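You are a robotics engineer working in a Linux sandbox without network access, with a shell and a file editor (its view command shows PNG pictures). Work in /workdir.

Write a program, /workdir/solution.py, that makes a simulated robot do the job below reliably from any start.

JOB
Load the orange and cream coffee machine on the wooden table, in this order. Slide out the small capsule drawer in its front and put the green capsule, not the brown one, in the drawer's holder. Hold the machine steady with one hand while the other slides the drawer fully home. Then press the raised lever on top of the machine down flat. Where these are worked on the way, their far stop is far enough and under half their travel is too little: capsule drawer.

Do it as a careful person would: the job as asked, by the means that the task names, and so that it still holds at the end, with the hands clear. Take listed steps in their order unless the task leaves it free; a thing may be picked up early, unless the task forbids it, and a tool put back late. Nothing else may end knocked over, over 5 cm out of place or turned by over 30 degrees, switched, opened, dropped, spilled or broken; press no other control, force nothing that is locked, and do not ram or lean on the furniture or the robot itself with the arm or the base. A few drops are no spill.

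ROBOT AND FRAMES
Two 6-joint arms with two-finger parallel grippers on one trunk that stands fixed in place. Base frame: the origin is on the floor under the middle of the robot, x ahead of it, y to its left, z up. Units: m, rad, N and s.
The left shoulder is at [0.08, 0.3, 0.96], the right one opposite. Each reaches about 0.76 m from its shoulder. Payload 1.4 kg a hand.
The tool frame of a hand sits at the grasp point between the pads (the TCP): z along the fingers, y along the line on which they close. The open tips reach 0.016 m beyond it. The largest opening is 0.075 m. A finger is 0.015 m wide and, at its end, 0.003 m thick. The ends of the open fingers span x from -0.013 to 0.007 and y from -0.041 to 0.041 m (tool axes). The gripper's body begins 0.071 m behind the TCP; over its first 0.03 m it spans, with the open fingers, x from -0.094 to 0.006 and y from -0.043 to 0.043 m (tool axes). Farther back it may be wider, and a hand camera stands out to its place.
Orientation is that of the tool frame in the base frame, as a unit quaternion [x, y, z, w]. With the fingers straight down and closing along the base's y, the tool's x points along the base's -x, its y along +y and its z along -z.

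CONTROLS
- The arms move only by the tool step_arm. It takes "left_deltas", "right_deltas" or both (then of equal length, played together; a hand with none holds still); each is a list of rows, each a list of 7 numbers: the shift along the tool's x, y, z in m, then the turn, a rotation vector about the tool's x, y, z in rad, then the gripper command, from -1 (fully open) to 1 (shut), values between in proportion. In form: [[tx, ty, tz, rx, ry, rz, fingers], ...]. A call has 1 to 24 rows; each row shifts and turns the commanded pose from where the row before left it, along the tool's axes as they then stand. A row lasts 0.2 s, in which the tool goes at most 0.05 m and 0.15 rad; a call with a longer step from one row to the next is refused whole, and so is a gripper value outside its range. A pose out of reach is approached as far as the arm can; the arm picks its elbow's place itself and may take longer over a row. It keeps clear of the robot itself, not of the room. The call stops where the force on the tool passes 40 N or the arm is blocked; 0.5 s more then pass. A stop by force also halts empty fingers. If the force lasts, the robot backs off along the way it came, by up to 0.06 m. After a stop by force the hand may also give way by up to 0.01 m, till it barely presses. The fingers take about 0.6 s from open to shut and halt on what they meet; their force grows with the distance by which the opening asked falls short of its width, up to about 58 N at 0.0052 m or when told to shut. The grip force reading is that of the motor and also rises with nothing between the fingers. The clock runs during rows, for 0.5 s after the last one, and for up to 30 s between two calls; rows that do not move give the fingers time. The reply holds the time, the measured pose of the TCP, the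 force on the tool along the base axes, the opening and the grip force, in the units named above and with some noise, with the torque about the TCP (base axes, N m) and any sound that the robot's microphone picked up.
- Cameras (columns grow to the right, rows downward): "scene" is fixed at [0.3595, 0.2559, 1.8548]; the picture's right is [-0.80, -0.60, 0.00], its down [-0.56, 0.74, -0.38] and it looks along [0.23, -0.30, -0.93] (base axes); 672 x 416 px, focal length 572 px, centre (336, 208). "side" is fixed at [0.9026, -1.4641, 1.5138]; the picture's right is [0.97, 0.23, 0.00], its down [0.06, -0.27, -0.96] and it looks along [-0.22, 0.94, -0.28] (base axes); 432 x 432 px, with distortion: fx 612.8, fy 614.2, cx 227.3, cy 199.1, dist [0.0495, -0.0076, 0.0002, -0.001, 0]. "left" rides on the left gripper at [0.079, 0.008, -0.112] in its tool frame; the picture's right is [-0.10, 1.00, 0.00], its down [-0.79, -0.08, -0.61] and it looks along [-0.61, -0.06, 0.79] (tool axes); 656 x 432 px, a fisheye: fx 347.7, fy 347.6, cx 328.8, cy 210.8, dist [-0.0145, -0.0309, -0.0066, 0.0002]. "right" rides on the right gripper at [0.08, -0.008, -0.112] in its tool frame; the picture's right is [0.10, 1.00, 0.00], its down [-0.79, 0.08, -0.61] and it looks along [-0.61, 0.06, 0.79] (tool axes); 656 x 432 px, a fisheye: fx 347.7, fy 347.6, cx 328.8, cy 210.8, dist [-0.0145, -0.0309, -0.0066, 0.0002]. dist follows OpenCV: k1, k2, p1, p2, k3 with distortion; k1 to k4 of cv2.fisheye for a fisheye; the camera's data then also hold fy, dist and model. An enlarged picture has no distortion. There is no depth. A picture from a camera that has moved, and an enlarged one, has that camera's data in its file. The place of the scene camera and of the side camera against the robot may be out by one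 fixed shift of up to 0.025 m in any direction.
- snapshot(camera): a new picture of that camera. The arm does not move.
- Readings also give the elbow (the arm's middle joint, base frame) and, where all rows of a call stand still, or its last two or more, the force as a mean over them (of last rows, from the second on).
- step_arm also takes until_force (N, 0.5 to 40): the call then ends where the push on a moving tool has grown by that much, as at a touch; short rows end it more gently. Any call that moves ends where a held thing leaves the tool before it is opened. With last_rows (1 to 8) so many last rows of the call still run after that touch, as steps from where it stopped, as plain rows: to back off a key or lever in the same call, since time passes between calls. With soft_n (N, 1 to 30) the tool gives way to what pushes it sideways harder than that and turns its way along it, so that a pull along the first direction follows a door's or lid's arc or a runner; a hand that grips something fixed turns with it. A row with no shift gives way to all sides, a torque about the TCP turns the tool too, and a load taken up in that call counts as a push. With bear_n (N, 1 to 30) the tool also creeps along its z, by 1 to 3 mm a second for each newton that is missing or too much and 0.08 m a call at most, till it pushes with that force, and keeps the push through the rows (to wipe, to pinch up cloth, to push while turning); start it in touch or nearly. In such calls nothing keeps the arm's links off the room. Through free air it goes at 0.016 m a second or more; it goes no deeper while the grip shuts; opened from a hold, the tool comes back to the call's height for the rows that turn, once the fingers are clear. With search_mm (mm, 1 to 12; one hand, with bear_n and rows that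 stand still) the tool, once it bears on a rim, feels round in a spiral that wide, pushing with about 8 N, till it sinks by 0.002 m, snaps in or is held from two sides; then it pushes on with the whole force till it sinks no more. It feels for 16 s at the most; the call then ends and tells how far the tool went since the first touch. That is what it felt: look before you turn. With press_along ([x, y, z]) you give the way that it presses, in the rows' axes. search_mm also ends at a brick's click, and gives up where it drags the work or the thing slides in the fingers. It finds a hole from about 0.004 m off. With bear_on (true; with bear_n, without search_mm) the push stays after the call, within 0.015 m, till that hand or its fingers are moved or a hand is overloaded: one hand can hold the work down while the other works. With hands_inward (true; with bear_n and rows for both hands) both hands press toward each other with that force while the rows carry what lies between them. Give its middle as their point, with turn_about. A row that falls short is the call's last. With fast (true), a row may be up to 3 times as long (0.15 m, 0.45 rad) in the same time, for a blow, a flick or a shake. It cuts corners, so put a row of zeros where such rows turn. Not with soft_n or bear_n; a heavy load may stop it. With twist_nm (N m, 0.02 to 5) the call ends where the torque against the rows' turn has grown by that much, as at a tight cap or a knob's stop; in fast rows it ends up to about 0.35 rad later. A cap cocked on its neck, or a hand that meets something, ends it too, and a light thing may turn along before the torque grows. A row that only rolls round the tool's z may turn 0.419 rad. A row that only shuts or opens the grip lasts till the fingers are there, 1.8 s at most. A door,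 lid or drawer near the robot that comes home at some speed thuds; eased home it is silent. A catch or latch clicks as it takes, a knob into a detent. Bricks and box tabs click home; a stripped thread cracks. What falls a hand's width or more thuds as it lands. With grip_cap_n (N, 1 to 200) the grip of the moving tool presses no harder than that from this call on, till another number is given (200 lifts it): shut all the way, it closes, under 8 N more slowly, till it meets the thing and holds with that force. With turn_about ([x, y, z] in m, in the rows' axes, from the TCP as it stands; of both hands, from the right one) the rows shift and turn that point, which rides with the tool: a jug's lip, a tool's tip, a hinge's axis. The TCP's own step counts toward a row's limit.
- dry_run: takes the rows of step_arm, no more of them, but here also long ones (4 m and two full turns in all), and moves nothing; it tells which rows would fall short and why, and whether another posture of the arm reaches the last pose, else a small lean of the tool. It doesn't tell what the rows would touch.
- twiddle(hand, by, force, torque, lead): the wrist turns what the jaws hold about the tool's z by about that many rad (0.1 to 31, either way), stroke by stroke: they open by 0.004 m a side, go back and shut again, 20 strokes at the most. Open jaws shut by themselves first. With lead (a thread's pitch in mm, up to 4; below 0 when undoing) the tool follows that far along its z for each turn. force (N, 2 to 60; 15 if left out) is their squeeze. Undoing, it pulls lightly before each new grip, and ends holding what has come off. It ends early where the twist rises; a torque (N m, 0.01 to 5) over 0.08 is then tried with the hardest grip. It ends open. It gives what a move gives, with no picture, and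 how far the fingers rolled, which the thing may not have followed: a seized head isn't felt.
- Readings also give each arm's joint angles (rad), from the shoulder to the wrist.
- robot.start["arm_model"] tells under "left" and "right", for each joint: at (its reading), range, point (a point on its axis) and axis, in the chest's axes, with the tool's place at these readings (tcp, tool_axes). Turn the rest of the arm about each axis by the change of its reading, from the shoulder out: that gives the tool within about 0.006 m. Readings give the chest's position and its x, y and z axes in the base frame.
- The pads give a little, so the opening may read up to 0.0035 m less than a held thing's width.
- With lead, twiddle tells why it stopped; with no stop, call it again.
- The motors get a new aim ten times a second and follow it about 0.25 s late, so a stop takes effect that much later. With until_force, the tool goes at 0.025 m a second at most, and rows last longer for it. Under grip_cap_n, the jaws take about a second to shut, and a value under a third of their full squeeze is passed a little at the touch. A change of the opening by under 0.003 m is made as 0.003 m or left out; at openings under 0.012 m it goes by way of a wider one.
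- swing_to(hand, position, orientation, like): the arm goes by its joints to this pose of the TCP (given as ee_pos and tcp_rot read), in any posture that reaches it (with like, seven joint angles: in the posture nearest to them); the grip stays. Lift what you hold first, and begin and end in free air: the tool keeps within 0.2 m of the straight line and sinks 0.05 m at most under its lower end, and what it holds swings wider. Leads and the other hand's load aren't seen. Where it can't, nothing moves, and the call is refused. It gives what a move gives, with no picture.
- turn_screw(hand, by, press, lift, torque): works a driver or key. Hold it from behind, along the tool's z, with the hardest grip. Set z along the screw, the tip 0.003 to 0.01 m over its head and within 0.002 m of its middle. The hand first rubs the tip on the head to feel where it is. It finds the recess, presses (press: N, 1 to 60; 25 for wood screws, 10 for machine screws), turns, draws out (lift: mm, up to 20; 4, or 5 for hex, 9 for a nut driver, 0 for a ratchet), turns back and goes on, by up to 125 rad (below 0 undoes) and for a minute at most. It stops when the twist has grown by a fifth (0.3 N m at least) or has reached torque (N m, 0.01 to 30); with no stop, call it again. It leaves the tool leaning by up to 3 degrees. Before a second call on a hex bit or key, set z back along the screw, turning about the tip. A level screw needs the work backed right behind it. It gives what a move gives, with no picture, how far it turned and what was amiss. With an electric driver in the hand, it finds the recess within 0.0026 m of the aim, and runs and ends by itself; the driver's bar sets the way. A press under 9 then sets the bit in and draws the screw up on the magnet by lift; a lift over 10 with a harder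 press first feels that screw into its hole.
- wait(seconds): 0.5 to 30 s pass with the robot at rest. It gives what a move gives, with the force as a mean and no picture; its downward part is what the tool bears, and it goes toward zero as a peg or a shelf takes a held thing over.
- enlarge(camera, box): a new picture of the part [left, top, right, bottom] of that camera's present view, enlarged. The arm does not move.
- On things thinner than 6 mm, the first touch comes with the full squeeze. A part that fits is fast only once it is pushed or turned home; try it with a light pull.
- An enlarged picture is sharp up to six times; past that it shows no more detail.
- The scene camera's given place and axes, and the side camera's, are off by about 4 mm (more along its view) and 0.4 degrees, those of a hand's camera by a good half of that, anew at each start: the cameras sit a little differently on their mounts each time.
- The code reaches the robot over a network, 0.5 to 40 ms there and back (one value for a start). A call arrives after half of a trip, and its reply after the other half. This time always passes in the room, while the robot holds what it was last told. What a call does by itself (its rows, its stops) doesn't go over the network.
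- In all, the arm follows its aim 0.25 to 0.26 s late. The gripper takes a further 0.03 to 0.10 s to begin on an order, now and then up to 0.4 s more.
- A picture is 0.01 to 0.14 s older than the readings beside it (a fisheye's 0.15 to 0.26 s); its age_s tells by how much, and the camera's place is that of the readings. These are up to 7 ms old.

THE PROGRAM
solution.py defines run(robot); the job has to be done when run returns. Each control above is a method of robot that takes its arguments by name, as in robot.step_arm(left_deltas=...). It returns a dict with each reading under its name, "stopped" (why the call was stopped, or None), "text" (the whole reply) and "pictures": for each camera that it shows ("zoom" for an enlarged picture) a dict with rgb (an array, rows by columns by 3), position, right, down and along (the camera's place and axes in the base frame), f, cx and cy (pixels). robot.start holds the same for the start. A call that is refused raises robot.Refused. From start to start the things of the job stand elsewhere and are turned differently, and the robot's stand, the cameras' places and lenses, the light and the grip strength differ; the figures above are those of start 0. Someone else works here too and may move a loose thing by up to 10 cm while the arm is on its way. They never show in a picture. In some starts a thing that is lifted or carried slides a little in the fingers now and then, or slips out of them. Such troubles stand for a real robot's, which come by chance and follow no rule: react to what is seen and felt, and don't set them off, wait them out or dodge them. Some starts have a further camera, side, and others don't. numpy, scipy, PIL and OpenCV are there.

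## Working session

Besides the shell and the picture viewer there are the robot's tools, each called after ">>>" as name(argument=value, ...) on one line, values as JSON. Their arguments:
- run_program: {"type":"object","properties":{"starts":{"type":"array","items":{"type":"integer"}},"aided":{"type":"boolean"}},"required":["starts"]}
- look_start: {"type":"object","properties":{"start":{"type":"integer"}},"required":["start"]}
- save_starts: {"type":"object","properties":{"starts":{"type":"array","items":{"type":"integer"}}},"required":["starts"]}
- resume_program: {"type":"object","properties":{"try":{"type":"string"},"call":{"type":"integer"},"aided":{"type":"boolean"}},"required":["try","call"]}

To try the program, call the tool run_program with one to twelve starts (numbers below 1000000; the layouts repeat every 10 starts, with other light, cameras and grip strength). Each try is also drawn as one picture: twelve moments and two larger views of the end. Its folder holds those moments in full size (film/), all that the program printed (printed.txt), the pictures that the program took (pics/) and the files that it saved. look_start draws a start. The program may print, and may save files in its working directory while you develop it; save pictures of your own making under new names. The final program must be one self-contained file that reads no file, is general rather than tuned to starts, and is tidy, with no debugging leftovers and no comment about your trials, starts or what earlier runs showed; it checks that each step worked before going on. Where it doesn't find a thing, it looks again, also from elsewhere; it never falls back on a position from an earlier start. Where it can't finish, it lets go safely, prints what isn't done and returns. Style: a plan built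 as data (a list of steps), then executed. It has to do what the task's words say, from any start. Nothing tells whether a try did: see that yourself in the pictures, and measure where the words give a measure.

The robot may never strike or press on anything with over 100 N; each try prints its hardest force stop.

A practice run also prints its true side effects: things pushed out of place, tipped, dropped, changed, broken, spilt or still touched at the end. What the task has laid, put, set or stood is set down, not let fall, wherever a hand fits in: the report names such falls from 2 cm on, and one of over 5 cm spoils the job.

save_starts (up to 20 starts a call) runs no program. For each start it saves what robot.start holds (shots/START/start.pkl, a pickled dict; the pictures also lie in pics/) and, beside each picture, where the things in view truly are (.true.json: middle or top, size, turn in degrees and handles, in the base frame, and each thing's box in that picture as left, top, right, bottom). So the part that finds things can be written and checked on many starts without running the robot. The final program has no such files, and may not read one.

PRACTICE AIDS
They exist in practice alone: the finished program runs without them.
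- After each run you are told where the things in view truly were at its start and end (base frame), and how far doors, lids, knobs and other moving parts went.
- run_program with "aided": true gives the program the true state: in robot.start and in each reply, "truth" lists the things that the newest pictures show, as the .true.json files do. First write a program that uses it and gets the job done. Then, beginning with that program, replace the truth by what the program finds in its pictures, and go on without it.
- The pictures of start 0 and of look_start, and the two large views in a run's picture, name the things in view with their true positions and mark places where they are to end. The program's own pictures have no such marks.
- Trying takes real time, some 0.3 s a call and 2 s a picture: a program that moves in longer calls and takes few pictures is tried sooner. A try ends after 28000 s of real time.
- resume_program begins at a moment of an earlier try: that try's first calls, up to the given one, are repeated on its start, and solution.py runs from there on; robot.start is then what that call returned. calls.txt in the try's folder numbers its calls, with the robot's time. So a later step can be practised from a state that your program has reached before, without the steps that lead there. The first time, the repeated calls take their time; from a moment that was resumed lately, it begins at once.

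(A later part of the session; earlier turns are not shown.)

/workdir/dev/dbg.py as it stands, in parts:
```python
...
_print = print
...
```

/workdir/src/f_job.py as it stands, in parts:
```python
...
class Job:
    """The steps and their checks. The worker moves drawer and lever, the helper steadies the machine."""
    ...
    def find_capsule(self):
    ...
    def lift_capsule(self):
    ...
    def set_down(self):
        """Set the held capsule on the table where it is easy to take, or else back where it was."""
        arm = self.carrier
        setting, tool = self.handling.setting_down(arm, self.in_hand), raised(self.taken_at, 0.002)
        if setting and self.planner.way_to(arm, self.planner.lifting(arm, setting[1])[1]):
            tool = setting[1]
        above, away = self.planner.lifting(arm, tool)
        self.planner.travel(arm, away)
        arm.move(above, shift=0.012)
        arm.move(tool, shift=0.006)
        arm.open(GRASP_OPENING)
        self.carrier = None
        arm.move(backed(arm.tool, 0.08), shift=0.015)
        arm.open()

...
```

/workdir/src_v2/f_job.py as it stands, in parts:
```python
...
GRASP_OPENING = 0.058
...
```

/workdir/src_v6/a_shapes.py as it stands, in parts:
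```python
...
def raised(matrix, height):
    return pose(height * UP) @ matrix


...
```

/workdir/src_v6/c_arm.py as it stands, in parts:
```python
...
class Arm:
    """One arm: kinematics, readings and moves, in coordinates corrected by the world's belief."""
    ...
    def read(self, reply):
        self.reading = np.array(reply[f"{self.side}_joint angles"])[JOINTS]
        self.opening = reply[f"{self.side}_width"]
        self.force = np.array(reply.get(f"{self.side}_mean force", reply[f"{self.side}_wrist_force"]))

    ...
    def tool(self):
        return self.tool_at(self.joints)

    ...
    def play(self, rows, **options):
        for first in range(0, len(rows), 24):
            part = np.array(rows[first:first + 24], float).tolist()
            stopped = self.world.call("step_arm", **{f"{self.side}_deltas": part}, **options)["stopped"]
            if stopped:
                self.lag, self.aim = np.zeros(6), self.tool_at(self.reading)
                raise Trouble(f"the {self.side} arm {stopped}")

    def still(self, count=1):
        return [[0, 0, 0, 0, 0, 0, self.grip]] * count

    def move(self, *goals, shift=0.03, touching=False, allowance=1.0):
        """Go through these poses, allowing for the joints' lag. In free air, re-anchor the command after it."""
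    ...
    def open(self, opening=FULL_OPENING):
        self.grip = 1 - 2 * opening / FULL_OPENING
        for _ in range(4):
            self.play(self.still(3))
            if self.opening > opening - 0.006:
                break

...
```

>>> resume_program(try="053_start3010", call=70, aided=true)

```text
start 3010: the program ran to its end; ended at 115 s after 1 calls; force stops 0; side effects: capsule green is still touched; picture: runs/055_start3010/film.png
truly, at the start (base frame, m): capsule drawer middle [0.576, 0.042, 0.924], slid to 0.0 (shut 0.0, open 0.072); coffee capsule middle [0.506, -0.181, 0.764], turned -28.0 degrees; capsule holder top [0.599, 0.037, 0.924], turned -103.0 degrees; capsule coffee machine middle [0.687, 0.017, 0.871], turned -103.0 degrees; piercing lever middle [0.66, 0.023, 1.079], turned to 54.3 degrees (shut 0.0, open 55.0); crumb of crust middle [0.428, 0.244, 0.753], turned -46.0 degrees; crumb of crust middle [0.405, 0.228, 0.751], turned 22.0 degrees; crumb of crust middle [0.45, 0.224, 0.752], turned -113.0 degrees; crumb of crust middle [0.475, 0.24, 0.752], turned 180.0 degrees; coffee capsule middle [0.5, -0.24, 0.764], turned -180.0 degrees; napkin middle [0.477, 0.387, 0.751], its own corners [[0.62, 0.525, 0.751], [0.36, 0.532, 0.753], [0.345, 0.266, 0.751], [0.605, 0.259, 0.752]], 100% lying open; short coffee button middle [0.606, 0.075, 0.995], slid to -0.0 (shut 0.0, open 0.002); mandarin middle [0.708, 0.27, 0.779], turned 180.0 degrees; fruit bowl middle [0.75, 0.27, 0.779], turned -180.0 degrees; long coffee button middle [0.588, -0.001, 0.995], slid to -0.0 (shut 0.0, open 0.002); mandarin middle [0.763, 0.242, 0.778], turned 180.0 degrees
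truly, at the end (base frame, m): capsule drawer middle [0.507, 0.057, 0.924], slid to 0.0698 (shut 0.0, open 0.072); coffee capsule middle [0.395, -0.225, 0.777], turned -29.0 degrees; capsule holder top [0.531, 0.052, 0.924], turned -103.0 degrees; capsule coffee machine middle [0.687, 0.016, 0.871], turned -103.0 degrees; piercing lever middle [0.66, 0.022, 1.079], turned to 54.4 degrees (shut 0.0, open 55.0); coffee capsule middle [0.5, -0.24, 0.764], turned -180.0 degrees; napkin middle [0.477, 0.387, 0.751], its own corners [[0.62, 0.525, 0.751], [0.36, 0.532, 0.753], [0.345, 0.266, 0.751], [0.605, 0.259, 0.752]], 100% lying open; crumb of crust middle [0.428, 0.244, 0.753], turned -46.0 degrees; crumb of crust middle [0.405, 0.228, 0.751], turned 22.0 degrees; crumb of crust middle [0.45, 0.224, 0.752], turned -113.0 degrees; long coffee button middle [0.588, -0.001, 0.995], slid to -0.0 (shut 0.0, open 0.002); short coffee button middle [0.605, 0.075, 0.995], slid to -0.0 (shut 0.0, open 0.002)
truly, parts that move: capsule drawer slides from 0 (shut) to 72 (open) mm: 0 at the start, 0 to 69.8 on the way, 69.8 at the end; piercing lever turns from 0 (shut) to 55 (open) degrees: 54.3 at the start, 54.3 to 54.4 on the way, 54.4 at the end; short coffee button slides from 0 (shut) to 2 (open) mm: -0 at the start, -0 to -0 on the way, -0 at the end; long coffee button slides from 0 (shut) to 2 (open) mm: -0 at the start, -0 to -0 on the way, -0 at the end
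{'time_s': 114.8, 'right_ee_pos': [0.396, -0.2274, 0.7914], 'right_tcp_rot': [-0.109, 0.99, 0.01, 0.087], 'right_width': 0.0381, 'right_grip_force': 7.2, 'right_wrist_force': [-0.4, -0.2, 1.3]}
time_s: 114.8
left_ee_pos: [0.316, 0.3766, 1.0102]
left_tcp_rot: [-0.166, 0.922, 0.057, 0.346]
left_wrist_force: [-0.1, -0.1, -1.5]
left_torque: [0.04, -0.02, -0.04]
left_width: 0.058
left_grip_force: 0.0
left_joint angles: [-0.276, -0.504, 0.0, 2.199, 0.731, 1.613, 0.065]
left_elbow: [-0.043, 0.2709, 1.1911]
right_ee_pos: [0.396, -0.2274, 0.7914]
right_tcp_rot: [-0.109, 0.99, 0.01, 0.087]
right_wrist_force: [-0.4, -0.2, 1.3]
right_torque: [-0.05, 0.03, -0.01]
right_width: 0.0381
right_grip_force: 7.2
right_joint angles: [0.213, 0.501, 0.0, 1.976, 0.489, 1.569, -0.007]
right_elbow: [0.2029, -0.2689, 1.192]
right joints allow a turn about the tool's z of: [2.094, -2.094]
chest position: [0.0001, 0.0002, 0.9601]
chest axes: [[1.0, 0.0, 0.0], [0.0, 1.0, 0.0], [0.0, 0.0, 1.0]]
{'name': 'coffee capsule', 'centre': [0.395, -0.225, 0.777], 'size': [0.039, 0.039, 0.029], 'yaw': -29.0, 'tilt': 0, 'foot_top_z': [0.762, 0.791]}
{'name': 'capsule holder', 'top': [0.531, 0.052, 0.924], 'size': [0.043, 0.043], 'yaw': -103.0}
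{'name': 'coffee capsule', 'centre': [0.5, -0.24, 0.764], 'size': [0.039, 0.039, 0.029], 'yaw': -180.0, 'tilt': 0, 'foot_top_z': [0.75, 0.779]}
```

>>> resume_program(try="053_start3010", call=71, aided=true)

```text
start 3010: the program ran to its end; ended at 116 s after 1 calls; force stops 0; side effects: capsule green is still touched; picture: runs/056_start3010/film.png
truly, at the start (base frame, m): capsule drawer middle [0.576, 0.042, 0.924], slid to 0.0 (shut 0.0, open 0.072); coffee capsule middle [0.506, -0.181, 0.764], turned -28.0 degrees; capsule holder top [0.599, 0.037, 0.924], turned -103.0 degrees; capsule coffee machine middle [0.687, 0.017, 0.871], turned -103.0 degrees; piercing lever middle [0.66, 0.023, 1.079], turned to 54.3 degrees (shut 0.0, open 55.0); crumb of crust middle [0.428, 0.244, 0.753], turned -46.0 degrees; crumb of crust middle [0.405, 0.228, 0.751], turned 22.0 degrees; crumb of crust middle [0.45, 0.224, 0.752], turned -113.0 degrees; crumb of crust middle [0.475, 0.24, 0.752], turned 180.0 degrees; coffee capsule middle [0.5, -0.24, 0.764], turned -180.0 degrees; napkin middle [0.477, 0.387, 0.751], its own corners [[0.62, 0.525, 0.751], [0.36, 0.532, 0.753], [0.345, 0.266, 0.751], [0.605, 0.259, 0.752]], 100% lying open; short coffee button middle [0.606, 0.075, 0.995], slid to -0.0 (shut 0.0, open 0.002); mandarin middle [0.708, 0.27, 0.779], turned 180.0 degrees; fruit bowl middle [0.75, 0.27, 0.779], turned -180.0 degrees; long coffee button middle [0.588, -0.001, 0.995], slid to -0.0 (shut 0.0, open 0.002); mandarin middle [0.763, 0.242, 0.778], turned 180.0 degrees
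truly, at the end (base frame, m): capsule drawer middle [0.507, 0.057, 0.924], slid to 0.0698 (shut 0.0, open 0.072); coffee capsule middle [0.386, -0.213, 0.769], turned -22.0 degrees; capsule holder top [0.531, 0.052, 0.924], turned -103.0 degrees; capsule coffee machine middle [0.687, 0.016, 0.871], turned -103.0 degrees; piercing lever middle [0.66, 0.022, 1.079], turned to 54.4 degrees (shut 0.0, open 55.0); coffee capsule middle [0.5, -0.24, 0.764], turned -180.0 degrees; napkin middle [0.477, 0.387, 0.751], its own corners [[0.62, 0.525, 0.751], [0.36, 0.532, 0.753], [0.345, 0.266, 0.751], [0.605, 0.259, 0.752]], 100% lying open; crumb of crust middle [0.428, 0.244, 0.753], turned -46.0 degrees; crumb of crust middle [0.405, 0.228, 0.751], turned 22.0 degrees; crumb of crust middle [0.45, 0.224, 0.752], turned -113.0 degrees; crumb of crust middle [0.475, 0.24, 0.752], turned 180.0 degrees; long coffee button middle [0.588, -0.001, 0.995], slid to -0.0 (shut 0.0, open 0.002); short coffee button middle [0.605, 0.075, 0.995], slid to -0.0 (shut 0.0, open 0.002)
truly, parts that move: capsule drawer slides from 0 (shut) to 72 (open) mm: 0 at the start, 0 to 69.8 on the way, 69.8 at the end; piercing lever turns from 0 (shut) to 55 (open) degrees: 54.3 at the start, 54.3 to 54.4 on the way, 54.4 at the end; short coffee button slides from 0 (shut) to 2 (open) mm: -0 at the start, -0 to -0 on the way, -0 at the end; long coffee button slides from 0 (shut) to 2 (open) mm: -0 at the start, -0 to -0 on the way, -0 at the end
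{'time_s': 116.1, 'right_ee_pos': [0.3958, -0.2272, 0.7912], 'right_tcp_rot': [-0.109, 0.99, 0.01, 0.087], 'right_width': 0.058, 'right_grip_force': 0.1, 'right_wrist_force': [-1.4, -0.2, 1.5]}
time_s: 116.1
left_ee_pos: [0.3161, 0.3767, 1.0102]
left_tcp_rot: [-0.166, 0.922, 0.057, 0.346]
left_wrist_force: [-0.1, -0.1, -1.5]
left_mean force: [0.12, -0.12, -0.61]
left_torque: [0.02, -0.02, -0.04]
left_width: 0.058
left_grip_force: 0.1
left_joint angles: [-0.276, -0.504, 0.0, 2.199, 0.731, 1.613, 0.065]
left_elbow: [-0.0429, 0.271, 1.191]
right_ee_pos: [0.3958, -0.2272, 0.7912]
right_tcp_rot: [-0.109, 0.99, 0.01, 0.087]
right_wrist_force: [-1.4, -0.2, 1.5]
right_mean force: [-1.39, -0.34, 1.68]
right_torque: [-0.04, 0.02, 0.01]
right_width: 0.058
right_grip_force: 0.1
right_joint angles: [0.213, 0.501, 0.0, 1.976, 0.489, 1.569, -0.007]
right_elbow: [0.203, -0.2692, 1.1921]
right joints allow a turn about the tool's z of: [2.094, -2.094]
chest position: [0.0001, 0.0002, 0.9601]
chest axes: [[1.0, 0.0, 0.0], [0.0, 1.0, 0.0], [0.0, 0.0, 1.0]]
{'name': 'coffee capsule', 'centre': [0.386, -0.213, 0.769], 'size': [0.039, 0.039, 0.029], 'yaw': -22.0, 'tilt': 52, 'foot_top_z': [0.74, 0.799]}
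{'name': 'capsule holder', 'top': [0.531, 0.052, 0.924], 'size': [0.043, 0.043], 'yaw': -103.0}
{'name': 'coffee capsule', 'centre': [0.5, -0.24, 0.764], 'size': [0.039, 0.039, 0.029], 'yaw': -180.0, 'tilt': 0, 'foot_top_z': [0.75, 0.779]}
```

```bash
cd /workdir && cp final_v6.py solution.py && cat src/c_arm.py
```

```text
# ---------------------------------------------------------------- arms

JOINTS = [0, 1, 3, 4, 5, 6]
FRICTION_LAG = np.array([3.5, 11.0, 8.0, 7.0, 6.0, 6.0]) * 1e-3   # rad by which a joint trails its command
STIFFNESS = np.array([80.0, 80.0, 80.0, 10.0, 10.0, 10.0])        # N m per rad of a joint's command
MOST_LEAD = 0.06   # how far beyond the tool its command may stay; with much more the arm counts as blocked


class Arm:
    """One arm: kinematics, readings and moves, in coordinates corrected by the world's belief."""

    def __init__(self, world, side):
        self.world, self.side = world, side
        model = world.robot.start["arm_model"][side]
        self.rest, self.limits = [np.array(model[key])[JOINTS] for key in ("at", "range")]
        self.pivots = apply(world.chest, np.array(model["point"])[JOINTS])
        axes = np.array(model["axis"])[JOINTS] @ world.chest[:3, :3].T
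        self.axes = axes / norm(axes, axis=1)[:, None]
        self.rest_tool = world.chest @ pose_from_axes(model["tcp"], model["tool_axes"])
        self.read(world.robot.start)
        self.aim, self.lag, self.grip = self.tool_at(self.reading), np.zeros(6), -1.0
        self.outward = np.sign(self.pivots[0, 1])
        self.home = hand_pose(self.pivots[1] + (0.225, self.outward * 0.085, 0.04), self.outward * rad(20), rad(35))
        self.lookout = hand_pose(self.pivots[1] + (0.27, -self.outward * 0.04, 0.17), -self.outward * rad(40), rad(42))
        self.mount = inv(self.tool_at(self.reading)) @ camera_pose(world.robot.start["pictures"][side])

    def read(self, reply):
        self.reading = np.array(reply[f"{self.side}_joint angles"])[JOINTS]
        self.opening = reply[f"{self.side}_width"]
        self.force = np.array(reply.get(f"{self.side}_mean force", reply[f"{self.side}_wrist_force"]))

    def links(self, joints):
        frames = [np.eye(4)]
        for pivot, axis, angle in zip(self.pivots, self.axes, joints - self.rest):
            turn = pose(turn=axis * angle)
            turn[:3, 3] = pivot - turn[:3, :3] @ pivot
            frames.append(frames[-1] @ turn)
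        return np.array(frames)

    def tool_at(self, joints):
        return self.links(joints)[-1] @ self.rest_tool

    def pivots_at(self, links):
        return np.einsum("nij,nj->ni", links[:-1, :3, :3], self.pivots) + links[:-1, :3, 3]

    @property
    def other(self):
        return self.world.arms[SIDES[self.side == SIDES[0]]]

    @property
    def joints(self):
        return self.reading + self.world.value[ERRORS[self.side]]

    @property
    def tool(self):
        return self.tool_at(self.joints)

    def bearing(self, point):
        """The heading from the shoulder to a point."""
        return np.arctan2(*(point[:2] - self.pivots[0, :2])[::-1])

    def slopes(self, links):
        """The tool's shift and turn per rad of each joint."""
        axes = np.einsum("nij,nj->ni", links[:-1, :3, :3], self.axes)
        return np.c_[np.cross(axes, (links[-1] @ self.rest_tool)[:3, 3] - self.pivots_at(links)), axes]

    def solve(self, goal, joints):
        """Joint angles near the given ones that put the tool at goal, or None."""
        weights = (1, 1, 1, 0.3, 0.3, 0.3)
        for _ in range(40):
            links = self.links(joints)
            error = difference(links[-1] @ self.rest_tool, goal) * weights
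            if norm(error) < 1e-4:
                return joints
            slopes = self.slopes(links) * weights
            step = np.linalg.solve(slopes @ slopes.T + 1e-5 * np.eye(6), slopes @ error)
            joints = np.clip(joints + step * min(1.0, 0.4 / np.abs(step).max()), *self.limits.T)
        return None

    def leeway(self, joints):
        """How far the posture is from the joints' limits and from a stretched elbow, in rad."""
        upper, fore = np.diff(self.pivots_at(self.links(joints))[1:4], axis=0)
        bend = np.arccos(upper @ fore / norm(upper) / norm(fore))
        return min(bend - 0.2, *(joints - self.limits[:, 0]), *(self.limits[:, 1] - joints))

    def hulls(self, joints, opening):
        """Convex pieces of the fingers, the wrist and the forearm, in the base frame."""
        links = self.links(joints)
        hand = [apply(links[-1] @ self.rest_tool, hull) for hull in finger_hulls(opening) + WRIST_HULLS]
        star = 0.05 * np.vstack([np.eye(3), -np.eye(3)])
        pivots = self.pivots_at(links)
        return hand + [np.vstack([pivots[k] + star, pivots[k + 1] + star]) for k in (2, 3)]

    def posture(self, goal, near):
        joints = self.solve(goal, near)
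        require(joints is not None, f"the {self.side} arm does not reach where it has to go")
        return joints

    def rows(self, joints, shift):
        """Rows that command these true joint angles, and one in which the arm catches up."""
        rows = []
        for aim in line(self.aim, self.tool_at(self.reading + joints - self.joints), shift, min(0.13, 6 * shift)):
            step = inv(self.aim) @ aim
            rows.append([*step[:3, 3], *turn_of(step), self.grip])
            self.aim = aim
        return rows + self.still()

    def play(self, rows, **options):
        for first in range(0, len(rows), 24):
            part = np.array(rows[first:first + 24], float).tolist()
            stopped = self.world.call("step_arm", **{f"{self.side}_deltas": part}, **options)["stopped"]
            if stopped:
                self.lag, self.aim = np.zeros(6), self.tool_at(self.reading)
                raise Trouble(f"the {self.side} arm {stopped}")

    def still(self, count=1):
        return [[0, 0, 0, 0, 0, 0, self.grip]] * count

    def move(self, *goals, shift=0.03, touching=False, allowance=1.0):
        """Go through these poses, allowing for the joints' lag. In free air, re-anchor the command after it."""
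        rows, joints = [], self.joints
        for goal in goals:
            before, joints = joints, self.posture(goal, joints)
            lag = np.clip(self.lag + 3 * (joints - before), -FRICTION_LAG, FRICTION_LAG)
            rows += self.rows(joints + self.lag + allowance * (lag - self.lag), shift)
            self.lag = lag
        self.play(rows)
        if not touching:
            self.aim = self.tool_at(self.reading + self.lag)

    def press(self, place, force, lasting, shift):
        """Press at this pose with a force (N) for a moment, and stay there with at most `lasting` N."""
        joints = self.posture(place, self.joints)
        slopes = self.slopes(self.links(joints))[:, :3]
        lead = slopes @ force / STIFFNESS
        share = min(1.0, lasting / norm(force), MOST_LEAD / norm(lead @ slopes))
        self.play(self.rows(joints + lead, shift) + self.still() + self.rows(joints + share * lead, shift))

    def settle(self, goal, tolerance=0.002, shift=0.015):
        """Go to a pose nearby and correct what the soft joints leave, more gently after an overshoot."""
        allowance, miss = 1.0, difference(self.tool, goal)[:3]
        for _ in range(5):
            self.move(goal, shift=shift, allowance=allowance)
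            before, miss = miss, difference(self.tool, goal)[:3]
            require(norm(miss) < 0.016, f"the {self.side} hand is held up {norm(miss):.3f} m from its place")
            if norm(miss) < tolerance:
                break
            if miss @ before < 0:
                allowance *= 0.7

    def relax(self):
        """Take the strain out of the joints, so that the tool no longer pushes."""
        self.lag = np.zeros(6)
        self.move(self.tool, shift=0.015, touching=True)

    def open(self, opening=FULL_OPENING):
        self.grip = 1 - 2 * opening / FULL_OPENING
        for _ in range(4):
            self.play(self.still(3))
            if self.opening > opening - 0.006:
                break

    def shut(self, force):
        self.grip = 1.0
        for _ in range(5):
            before = self.opening
            self.play(self.still(2), grip_cap_n=force)
            if abs(self.opening - before) < 0.001:
                break
```

```bash
cd /workdir && cat src/e_planner.py; sed -n 1,200p src/d_world.py; cat dev/dbg.py dev/drop.py dev/always.py
```

```text
# ---------------------------------------------------------------- planning

ROOM = 0.02   # clearance that counts as ample
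UNREACHABLE = -9.0
DETOURS = [np.r_[step, 0, 0, 0] * size for size in (0.06, 0.12) for step in block((-1, 0), (0, -1, 1), (0, 1, -1))]


class Planner:
    """Tests poses for reach and clearance, and moves the arms between them."""

    def __init__(self, world):
        self.world = world

    def clearance(self, arm, joints, opening, parts=MACHINE):
        world = self.world
        hulls = arm.hulls(joints, opening)
        points = skin(hulls)
        local = [apply(inv(frame), points) for frame in machine_frames(world.value)]
        gaps = [distance_to(part, local[part.group]) for part in parts]
        gaps += [2 * (points[:, 2].min() - world.value[2]), distance_to(TRUNK, apply(inv(world.chest), points))]
        other = cKDTree(skin(arm.other.hulls(arm.other.joints, arm.other.opening)))
        gaps += [world.gap_to_clutter(points), other.query(points, distance_upper_bound=0.1)[0].min() - 0.02]
        return min(gaps)

    def reach(self, arm, poses):
        """The least leeway of the arm's joints at these poses."""
        postures = [arm.solve(goal, arm.rest) for goal in poses]
        return min(UNREACHABLE if joints is None else arm.leeway(joints) for joints in postures)

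    def ratings(self, arm, poses, opening, parts=MACHINE, room=ROOM):
        """For each pose 1 where room and reach are ample, and below 0 where it can't be taken."""
        ratings, joints = np.full(len(poses), UNREACHABLE), arm.rest
        for k, goal in enumerate(poses):
            joints = arm.solve(goal, joints)
            if joints is None:
                break
            ratings[k] = min(1.0, (arm.leeway(joints) - 0.05) / 0.2, self.clearance(arm, joints, opening, parts) / room)
        return ratings

    def rate(self, arm, poses, opening=FULL_OPENING, parts=MACHINE, room=ROOM):
        return self.ratings(arm, poses, opening, parts, room).min()

    def route(self, arm, start, goal):
        """The stops of the first route that keeps clear of everything known, else of the clearest; or None."""
        high = self.world.value[2] + 0.30
        back, ahead = backed(start, 0.08), backed(goal, 0.08)
        up, over = [raised(end, max(0.03, high - end[2, 3])) for end in (start, goal)]
        routes = [[], [ahead], [back], [back, ahead], [up, over], [arm.home], [back, arm.home], [back, arm.home, ahead]]
        for change in DETOURS:
            via = nudged(start, difference(start, goal) / 2 + change)
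            routes += [[via], [back, via, ahead]]
        best, best_stops = -0.8, None
        for route in routes:
            stops = [start, *route, goal]
            way = [start] + [step for a, b in zip(stops, stops[1:]) for step in line(a, b, 0.02, 0.12)]
            ratings, growth = self.ratings(arm, way, arm.opening), 0.3 * np.arange(len(way))
            wanted = np.minimum(1.0, np.minimum(ratings[0] + growth, ratings[-1] + growth[::-1]))
            margin = (ratings - wanted).min() if ratings[-1] > UNREACHABLE else UNREACHABLE
            if margin > best:
                best, best_stops = margin, stops[1:]
            if best > -0.25:
                break
        return best_stops

    def way_to(self, arm, goal):
        """The stops on the way to a pose, if need be by the arm's home; or None."""
        if direct := self.route(arm, arm.tool, goal):
            return direct
        there = self.route(arm, arm.tool, arm.home)
        onward = there and self.route(arm, arm.home, goal)
        return onward and there + onward

    def travel(self, arm, goal):
        stops = self.way_to(arm, goal)
        require(stops, f"the {arm.side} arm finds no clear way")
        arm.move(*stops)

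    def lifting(self, arm, tool):
        """Two poses that lead away from this one: up by as much as there is room for, then back along the fingers."""
        ways = [[raised(backed(tool, distance), height) for distance in (0, 0.015, 0.03, 0.05)]
                for height in (0.015, 0.008, 0.002)]
        above, *_, away = max(ways, key=lambda way: self.rate(arm, way, arm.opening))
        return above, away

    def go_home(self, arm):
        if norm(difference(arm.tool, arm.home)[:3]) > 0.04:
            self.travel(arm, arm.home)

# ---------------------------------------------------------------- what is known of the scene

# The belief: the machine's place and yaw, its drawer and lever, and the errors of the scene
# camera's pose and of each arm's joint readings.
PLACE, YAW, SLIDE, ANGLE = slice(0, 3), 3, 4, 5
ERRORS = {"scene": slice(6, 12), "left": slice(12, 18), "right": slice(18, 24)}
DOUBTS = np.r_[[0.03] * 3, 0.1, 0.001, 0.01, [0.012] * 3, [0.007] * 3, [0.045] * 12]
TABLE_HEIGHTS = (0.65, 0.70, 0.75, 0.80, 0.85)
CELL = 0.004
GREENISH = 0.2
FAINT = 0.16         # an expected edge with less contrast than this counts against a guess
BULK_HEIGHT = 0.07   # allowed for large things on the table
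# How the capsule can rest (upright, on its lid, on its side), each with the doubts about its pose.
RESTING = ([(pose(turn=(flip, 0, 0)), (0.02, 0.02, 0.006, 0.03, 0.03, 0.001)) for flip in (0, np.pi)]
           + [(pose(turn=yaw * UP) @ pose(turn=(0, rad(80), 0)), (0.02, 0.02, 0.006, 0.03, 0.03, 0.4))
              for yaw in rad(np.arange(0, 360, 45))])
GRID = np.stack(np.meshgrid(np.arange(0.15, 1.05, CELL), np.arange(-0.6, 0.6, CELL)), -1)


def machine_frames(value):
    body = pose(value[PLACE], value[YAW] * UP)
    return [body, body @ pose((value[SLIDE], 0, 0)), body @ pose(PIVOT, (0, -value[ANGLE], 0))]


def top_template(yaw):
    """The machine's cream top with its two buttons, as seen from above, and its middle's x."""
    steps = np.arange(-30, 31) * CELL
    x, y = np.moveaxis(np.stack(np.meshgrid(steps, steps), -1) @ pose(turn=yaw * UP)[:2, :2], 2, 0)
    x = x + 0.041
    beyond = np.maximum(np.abs(x - 0.041) - 0.086, np.abs(y) - 0.062)
    template = np.where(beyond < 0, 1.0, np.where(beyond < 0.02, -1.0, 0.0))
    template[(np.abs(y) < 0.022) & (beyond < 0) & (x < 0.09)] = 0.0
    for button in BUTTONS:
        template[np.hypot(x - button[0], y - button[1]) < 0.011] = -4.0
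    return (template - template.mean()).astype(np.float32), 0.041


def broad(mask, width):
    """The parts of a mask on GRID that are at least so wide."""
    disc = cv2.getStructuringElement(cv2.MORPH_ELLIPSE, (int(width / CELL),) * 2)
    return cv2.morphologyEx(mask.astype(np.uint8), cv2.MORPH_OPEN, disc)


def distance_from_bulk(bare, shown):
    """For each cell of GRID, the distance from anything bulky within the outline of the bare table top."""
    wood, table = broad(bare, 0.03), np.zeros(bare.shape, np.uint8)
    if wood.any():
        cv2.fillConvexPoly(table, cv2.convexHull(cv2.findNonZero(wood)), 1)
    return CELL * cv2.distanceTransform(1 - broad((table > wood) & shown, 0.06), cv2.DIST_L2, 5)


class World:
    """The robot's senses and the belief that they feed."""

    def __init__(self, robot):
        self.robot = robot
        self.chest = pose_from_axes(robot.start["chest position"], robot.start["chest axes"])
        self.value, self.spread = np.zeros(len(DOUBTS)), np.diag(DOUBTS ** 2)
        self.value[ANGLE] = RAISED
        self.arms = {side: Arm(self, side) for side in SIDES}
        self.last_seen = {side: arm.reading for side, arm in self.arms.items()}
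        self.capsule = None
        self.clutter, self.beside_bulk = [], None   # the tops of small things, and a map of large ones
        self.clicks = 0
        self.chance = np.random.default_rng(0)

    def call(self, name, **arguments):
        try:
            reply = getattr(self.robot, name)(**arguments)
        except self.robot.Refused as refusal:
            raise Trouble(f"{name} was refused: {refusal}") from refusal
        self.clicks += "heard: click" in reply["text"]
        if "left_width" in reply:
            for arm in self.arms.values():
                arm.read(reply)
        return reply

    def frame(self, group=BODY):
        return machine_frames(self.value)[group]

    @property
    def heading(self):
        """The direction from the machine's front to its back."""
        return wrapped(self.value[YAW] - np.pi)

    def doubt(self, index, amount):
        """Allow for an unseen change of these entries of the belief."""
        extra = np.zeros(len(self.value))
        extra[index] = amount
        self.spread = self.spread + np.diag(extra ** 2)

    def view(self, camera, point=None, radius=None, fingers=True):
        """A new picture, enlarged round a point; its eye(value) is the camera's true pose."""
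        lens, arm = self.robot.start["pictures"][camera], self.arms.get(camera)
        reading = arm and arm.reading

        def eye(value):
            errors = value[ERRORS[camera]]
            return arm.tool_at(reading + errors) @ arm.mount if arm else nudged(camera_pose(lens), errors)

        size = np.array(lens["rgb"].shape[1::-1])
        corners = np.r_[0, 0, size]
        if point is not None:
            local = apply(inv(eye(self.value)), point)
            angle = np.arctan2(norm(local[:2]), local[2])
            off = lens["f"] * (angle if lens.get("model") == "fisheye" else np.tan(angle))
            half = np.clip(lens["f"] * radius / norm(local), 30, 0.465 * size.min())
            border = half + np.array([0.1 * size[0] if arm else 0, 0])
            middle = np.clip((lens["cx"], lens["cy"]) + off * local[:2] / norm(local[:2]), border, size - border)
            corners = np.r_[middle - half, middle + half]
        view = View(self.call("enlarge", camera=camera, box=[int(c) for c in corners])["pictures"]["zoom"])
        view.eye = eye
        for other in self.arms.values():
            hulls = other.hulls(other.joints, other.opening)[:5 * fingers if other is arm else None]
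            view.hide([apply(inv(eye(self.value)), hull) for hull in hulls])
        return view

    def from_above(self, view, channel, height):
        """A colour map, laid onto the level plane at this height."""
        points = apply(inv(view.eye(self.value)), np.insert(GRID, 2, height, axis=2))
        pixels = view.project(points)
        shown = (pixels > 0).all(2) & (pixels < view.size).all(2) & view.free[view.index(pixels)]
        return view.sample(channel, pixels), shown

    def fit_machine(self, view, value, spread, search, scan=None, guess=None):
        """Fit the machine's model; scan = (entry, values) first tries each value for a moving part."""
        def model(trial):
            camera = inv(view.eye(trial))
            return [camera @ frame for frame in machine_frames(trial)]

        def agreement(trial):
            edges = Drawing(view, MACHINE, model(trial)).outline(groups)
            return contrast(view, edges, np.zeros((1, 2)), 1.2).sum() - FAINT * view.free[view.index(edges.pixel)].sum()

        groups = (BODY, DRAWER, LEVER)
        result = fit(view, MACHINE, groups, model, value, spread, search, guess)
        if scan is None:
            return result
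        trials = np.tile(result.value, (len(scan[1]), 1))
        trials[:, scan[0]] = scan[1]
        return fit(view, MACHINE, groups, model, value, spread, guess=max(trials, key=agreement), reaches=REACHES[2:])

    def accept(self, result, matches):
        """Adopt a fit if enough of the model's edges were found in the picture."""
        good = result.matches > matches and result.share > (0.35 if result.matches > 70 else 0.42)
        if good:
            self.value, self.spread = result.value, result.spread
        return good

    def places_by_top(self):
        """Likely (x, y, z, yaw) of the machine, the likeliest last, from a search for its top from above."""
        view, places = self.view("scene"), []
        for height in TABLE_HEIGHTS:
            image = self.from_above(view, PALE, height + TOP)[0] + self.from_above(view, BRIGHT, height + TOP)[0]
            for yaw in rad(np.arange(90, 271, 6)):
                template, middle = top_template(yaw)
                scores = cv2.matchTemplate(image, template, cv2.TM_CCOEFF_NORMED)
                row, column = np.unravel_index(scores.argmax(), scores.shape)
                place = GRID[row + 30, column + 30] - middle * np.array([np.cos(yaw), np.sin(yaw)])
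                places.append((scores.max(), *place, height, yaw))
        return np.array(sorted(places))[-3:, 1:]

    def places_by_outline(self, view):
        """Likely (x, y, z, yaw) of the machine, from a search for its outline within the arms' reach."""
        def agreement(place):
            frames = [inv(view.eye(self.value)) @ frame for frame in machine_frames(np.r_[place, self.value[4:]])]
            return best_shift(view, Drawing(view, MACHINE, frames).outline([BODY]), 60)[0]

        places = itertools.product(np.arange(0.5, 0.8, 0.07), np.arange(-0.21, 0.22, 0.07), TABLE_HEIGHTS[2:3],
                                   rad(np.arange(120, 241, 12)))
        return sorted(places, key=agreement)[-12:]

    def find_machine(self, camera):
        """Search a camera's view for the machine and fit the model there; tells whether it was found."""
        self.doubt(slice(0, 4), DOUBTS[:4])
        if camera in self.arms:
            view = self.view(camera, (0.62, 0.0, 0.88), 0.3)
            places, search = self.places_by_outline(view), 60
        else:
            places, search = self.places_by_top(), 16
            view = self.view(camera, places[-1, :3] + 0.15 * UP, 0.24)
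        fits = [self.fit_machine(view, np.r_[place, self.value[4:]], self.spread, search) for place in places]
        return self.accept(max(fits, key=lambda result: result.matches), 45)

    def look_at_machine(self, camera, scan=None):
        """Refine the belief from one new picture of the machine."""
        if camera in self.arms:
            reading = self.arms[camera].reading
            self.doubt(ERRORS[camera], 0.002 + 0.015 * min(1.0, norm(reading - self.last_seen[camera])))
            self.last_seen[camera] = reading
        if scan:
            self.doubt(scan[0], np.ptp(scan[1]))
        self.doubt([0, 1, YAW, SLIDE, ANGLE], (0.002, 0.002, 0.01, 0.0015, 0.01))
        view = self.view(camera, apply(self.frame(), (0.10, 0, 0.15)), 0.24)
        best = self.fit_machine(view, self.value, self.spread, 40, scan)
        for guess in self.chance.multivariate_normal(self.value, self.spread, 8):
            if best.share < 0.6:
                guess[[SLIDE, ANGLE]] = self.value[[SLIDE, ANGLE]]
                other = self.fit_machine(view, self.value, self.spread, 120, scan, guess)


# ======================= development instrumentation (not part of the final program)
import time as _time, pickle as _pickle, traceback as _tb
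np.set_printoptions(precision=3, suppress=True, linewidth=200)
_LOG = open('log.txt', 'w'); _W = {}; _N = [0]; _SAVE = []
_print = print
def print(*a):
    _print(*a, file=_LOG); _LOG.flush()
    if a and str(a[0]).startswith(('Could', 'Not done', 'Done', 'While')): _print('#%d' % _N[0], *a)
def _truth(r):
    T = r.get('truth')
    if not T: return ''
    out = ''
    for t in T:
        n = t['name']
        if n == 'capsule drawer': out += ' s=%.4f' % t['now']
        if n == 'piercing lever': out += ' lev=%.1f' % t['now']
        if n == 'capsule coffee machine': out += ' M=%s/%s/%s' % (t['centre'][:2], t['yaw'], t['tilt'])
        if n == 'coffee capsule': out += ' C=%s/%s' % (t['centre'], t['tilt'])
    return out
_call = World.call
def _c(self, name, **k):
    _W['w'] = self; _N[0] += 1
    r = _call(self, name, **k)
    if name == 'enlarge':
        _W['rgb'] = r['pictures']['zoom']; cv2.imwrite('p%03d.jpg' % _N[0], _W['rgb']['rgb'][..., ::-1])
        new = [x for x in _truth(r).replace(', ', ',').split() if x not in _W.get('seen', [])]; _W['seen'] = [x for x in _W.get('seen', []) if x[0] == 'C' or x[:2] not in [y[:2] for y in new]] + new
        print('  #%d pic %s' % (_N[0], k['camera']), *new)
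    else:
        for s in SIDES:
            if s + '_deltas' in k:
                a = self.arms[s]; m = inv(self.frame()) @ a.tool
                snd = [l for l in r['text'].splitlines() if any(x in l.lower() for x in ('sound', 'click', 'thud', 'hear', 'short', 'bear'))]
                print('  #%d t%.1f %s n%d %s uvz %s F(uvz) %s w %.4f %s %s' % (_N[0], r['time_s'], s[0], len(k[s + '_deltas']), {a_: b for a_, b in k.items() if 'deltas' not in a_ and a_ != 'press_along'} or '', (m[:3, 3] * 1e3).round(1), (a.force @ self.frame()[:3, :3]).round(1), a.opening, (r['stopped'] or '')[:70], snd or ''), *(['err', ((a.solve(a.aim, a.reading) - a.reading) * 1e3).round().astype(int)] if a.grip > 0 and a.solve(a.aim, a.reading) is not None and np.abs(a.solve(a.aim, a.reading) - a.reading).max() > 0.04 else []))
    return r
World.call = _c
_view = World.view
def _v(self, *a, **k):
    v = _view(self, *a, **k); v.pic = _W['rgb']; v.n = _N[0]; return v
World.view = _v
def _draw(view, parts, frames, name, groups=(0, 1, 2)):
    im = view.pic['rgb'].copy(); im[~view.free] = (im[~view.free] * 0.7 + [0, 0, 70]).astype(np.uint8)
    e = Drawing(view, parts, frames).outline(groups)
    for p in e.pixel: cv2.circle(im, tuple(int(x) for x in p * 16), 18, (255, 0, 255), -1, cv2.LINE_AA, 4)
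    cv2.imwrite('v%03d_%s.jpg' % (view.n, name), im[..., ::-1])
_fm = World.fit_machine
def _f(self, view, value, spread, search, scan=None, guess=None):
    r = _fm(self, view, value, spread, search, scan, guess)
    if guess is not None and r.matches <= view.top: return r
    view.top = r.matches
    fr = [inv(view.eye(r.value)) @ f for f in machine_frames(r.value)]
    P = np.array([0.16, 0, 0.18]); d = apply(inv(fr[0]), apply(inv(view.eye(value)) @ machine_frames(value)[0], P)) - P
    print('     machine' + (' RE' if guess is not None else ' ') + 'fit n %d share %.2f s %.4f lev %.1f corr %s' % (r.matches, r.share, r.value[SLIDE], np.degrees(r.value[ANGLE]), (d * 1e3).round(1)))
    _draw(view, MACHINE, fr, 'm'); _SAVE.append(('m', view.n, view.pic, np.packbits(view.free), fr, r.value))
    return r
World.fit_machine = _f
_fc = World.fit_capsule
def _g(self, view, guess, doubts, **k):
    f, o = _fc(self, view, guess, doubts, **k)
    if o > getattr(view, 'best', -1):
        view.second = getattr(view, 'best', -1); view.best = o; view.found = f
    else: view.second = max(view.second, o)
    _W['cv'] = view
    return f, o
World.fit_capsule = _g
def _report(self):
    v = _W.pop('cv', None)
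    if v is not None:
        fr = [inv(v.eye(self.value)) @ f for f in machine_frames(self.value) + [v.found]]
        print('     capsule overlap %.2f (next %.2f) xyz %s uvz %s axis %s' % (v.best, v.second, v.found[:3, 3], (apply(inv(self.frame()), v.found[:3, 3]) * 1e3).round(1), v.found[:3, 2] @ self.frame()[:3, :3]))
        _draw(v, CAPSULE + MACHINE, fr, 'c', [3]); _SAVE.append(('c', v.n, v.pic, np.packbits(v.free), fr, None))
_orig = dict(vars(Job))
def _wrap(cls, name, after=None, loud=True):
    f = getattr(cls, name)
    def g(self, *a, **k):
        if loud: print('>', name, *[getattr(x, 'side', '') for x in a])
        try: r = f(self, *a, **k)
        except Trouble as e:
            if loud: print('!!', name, e)
            raise
        finally:
            if after: after(self)
        return r
    setattr(cls, name, g)
_wrap(World, 'look_for_capsule', _report, False)
def _rh(self):
    _report(self.world)
    if self.in_hand is not None: print('     in hand', (self.in_hand[:3, 3] * 1e3).round(1), self.in_hand[:3, 2])
_wrap(Job, 'check_in_hand', _rh, False)
_wrap(Job, 'stands_in_holder', lambda j: _report(j.world), False)
for _n in list({st.act.__name__ for st in PLAN}) + 'survey overview grip_knob grip_tab slide leave_tab let_go set_down'.split():
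    if hasattr(Job, _n): _wrap(Job, _n)
_names = {getattr(f, '__name__', ''): n for n, f in _orig.items()}
PLAN = [st._replace(act=getattr(Job, st.act.__name__), check=getattr(Job, st.check.__name__)) for st in PLAN]
_cg = Handling.choose
def _cg2(self, c):
    t = _time.process_time(); g = _cg(self, c)
    if g is None: print('     no grasp'); return g
    print('     grasp', g.arm.side, 'heading %.0f (%.0f) tilt %.0f lean %.0f cpu %.0f' % (np.degrees(g.heading), np.degrees(facing(c)), np.degrees(g.tilt), np.degrees(lean_of(self.held(c, g))), _time.process_time() - t), 'clutter', np.array(self.world.clutter).round(2).tolist()); return g
Handling.choose = _cg2
_settle = Arm.settle
def _s(self, goal, *a, **k):
    m = _settle(self, goal, *a, **k); print('     settled', (difference(self.tool, goal)[:3] @ self.world.frame()[:3, :3] * 1e3).round(1)); return m
Arm.settle = _s
_run = run
def run(robot):
    t = _time.process_time()
    try: _run(robot)
    except Exception as e:
        print(_tb.format_exc()); _print('EXC', repr(e)[:200])
    w = _W['w']; print('belief', w.value, 'cpu %.0f' % (_time.process_time() - t))
    _pickle.dump(_SAVE, open('fits.pkl', 'wb'))
# development only: drop the capsule once, part of the way to the holder
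_sc = Job.set_capsule
_dropped = []
def set_capsule(self):
    if not _dropped:
        _dropped.append(1)
        arm = self.carrier
        rng = np.random.default_rng(int(abs(self.world.value[12:].sum()) * 1e7))
        share = rng.uniform(*DROP)
        goal = raised(self.seating_pose(), 0.06); start = arm.tool
        via = nudged(start, difference(start, goal) * share)
        if self.planner.rate(arm, [via]) < 0.5: via = raised(start, 0.15 * share)
        self.planner.travel(arm, via)
        _print('drop at share %.2f height %.3f' % (share, arm.tool[2, 3] - 0.75))
        arm.open(0.045); arm.grip = 1.0
        raise Trouble('dropped on purpose')
    _sc(self)
PLAN = [st._replace(act=set_capsule) if st.name.startswith('put') else st for st in PLAN]
DROP = (0.85, 1.0)

# development only: always take the second look, and report both readings
def _look(self):
    self.overview(SLIDES); above = self.world.value[SLIDE]
    self.survey(self.worker, SLIDES)
    _print('above %.1f side %.1f' % (1e3 * above, 1e3 * self.world.value[SLIDE]))
Job.look_at_drawer = _look
```

```bash
cd /workdir && python3 - <<'EOF'
import re
p='src/c_arm.py'; s=open(p).read()
s=s.replace('''    def relax(self):
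''','''    def lower(self, goal, step=0.006):
        """Go down to this pose and on in small steps until the hand is held up from below, and ease off there."""
        self.move(goal, shift=step, touching=True)
        for depth in step * np.arange(1, 6):
            height = self.tool[2, 3]
            self.move(raised(goal, -depth), shift=step, touching=True)
            if height - self.tool[2, 3] < 0.4 * step:
                break
        self.relax()

    def relax(self):
''',1)
open(p,'w').write(s)
p='src/f_job.py'; s=open(p).read()
old='''        arm.move(tool, shift=0.006)
        arm.open(GRASP_OPENING)
'''
assert s.count(old)==1
s=s.replace(old,'''        arm.lower(tool)
        arm.open(GRASP_OPENING)
''')
open(p,'w').write(s)
EOF
cat > dev/setdown.py <<'EOF'

# development only: set the capsule down twice before going on, and report the truth at each stage
def _cap(tag, arm):
    r = _W['w'].robot.snapshot(camera=arm.side)
    cs = [t for t in r.get('truth', []) if t['name'] == 'coffee capsule']
    t = min(cs, key=lambda t: norm(np.array(t['centre']) - arm.tool[:3, 3])) if cs else None
    _print(tag, arm.side, 'Fz %.1f' % arm.force[2], t and (t['centre'], 'tilt', t['tilt'], 'foot', t['foot_top_z'][0]))
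_low = Arm.lower
def _l(self, goal, *a, **k):
    _low(self, goal, *a, **k)
    _print('miss %.1f' % (1e3 * (self.tool[2, 3] - goal[2, 3])), 'lean %.0f' % np.degrees(np.arccos(-self.tool[2, 2])), end=' ')
    _cap('touch', self)
    self.open(GRASP_OPENING); self.play(self.still(4)); _cap('    open', self)
Arm.lower = _l
_tk = Job.take_capsule
_once = []
def take_capsule(self):
    while len(_once) < 2:
        _once.append(1)
        self.lift_capsule(); self.set_down(); self.find_capsule()
    _tk(self)
PLAN = [st._replace(act=take_capsule) if st.name.startswith('pick') else st for st in PLAN][:8]
EOF
sh dev/mk.sh dev/dbg.py dev/setdown.py; grep -n "free\|handy" dev/*.py | head -20
```

```text
dev/bundle.py:20:free=[k for k in G if k not in fixed]
dev/bundle.py:30:    nv=len(views); N=6*nv+len(free); blocks=[]
dev/bundle.py:35:        for b,k in enumerate(free):
dev/bundle.py:39:    x0=np.concatenate([np.r_[T[:3,3]-T0[:3,3],Rot.from_matrix(T[:3,:3]@T0[:3,:3].T).as_rotvec()] for v,T0,T,s,h in views]+[[G[k]-Gp[k] for k in free]])
dev/bundle.py:40:    Lm=np.concatenate([np.repeat(1/np.array((.015,.07) if h else (.012,.008))**2,3) for v,T0,T,s,h in views]+[np.full(len(free),1/.01**2)])*4
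dev/bundle.py:46:    for b,k in enumerate(free): G[k]+=x[6*nv+b]
dev/dbg.py:43:    im = view.pic['rgb'].copy(); im[~view.free] = (im[~view.free] * 0.7 + [0, 0, 70]).astype(np.uint8)
dev/dbg.py:55:    _draw(view, MACHINE, fr, 'm'); _SAVE.append(('m', view.n, view.pic, np.packbits(view.free), fr, r.value))
dev/dbg.py:72:        _draw(v, CAPSULE + MACHINE, fr, 'c', [3]); _SAVE.append(('c', v.n, v.pic, np.packbits(v.free), fr, None))
dev/exp1.py:14:        job.planner.travel(arm, raised(g, 0.05)); arm.settle(raised(g, 0.012)); rec('free')
dev/fit.py:58:        self.free = np.ones(self.rgb.shape[:2], bool)
dev/fit.py:95:    H, W = view.free.shape
dev/fit.py:111:    im[~view.free] = (im[~view.free]*0.6+[0,0,90]).astype(np.uint8)
dev/fit.py:127:    sm = np.stack([cv2.GaussianBlur(m,(0,0),2.5) for m in view.maps]); H, W = view.free.shape
dev/fit.py:131:        return sm[ch[:,None],y,x], view.free[y,x]
dev/fit.py:145:    e = pix + d[:,None]*n; H, W = view.free.shape
dev/fit.py:146:    fr = view.free[np.clip(e[:,1].astype(int),0,H-1), np.clip(e[:,0].astype(int),0,W-1)]
dev/fit.py:171:    m = np.zeros(view.free.shape, np.uint8)
dev/fit.py:175:    view.free = cv2.dilate(m, cv2.getStructuringElement(cv2.MORPH_ELLIPSE,(k,k))) == 0
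dev/replay.py:20:r.q=[pic(52)]; things,free=w.scan_table(); print(things)
```

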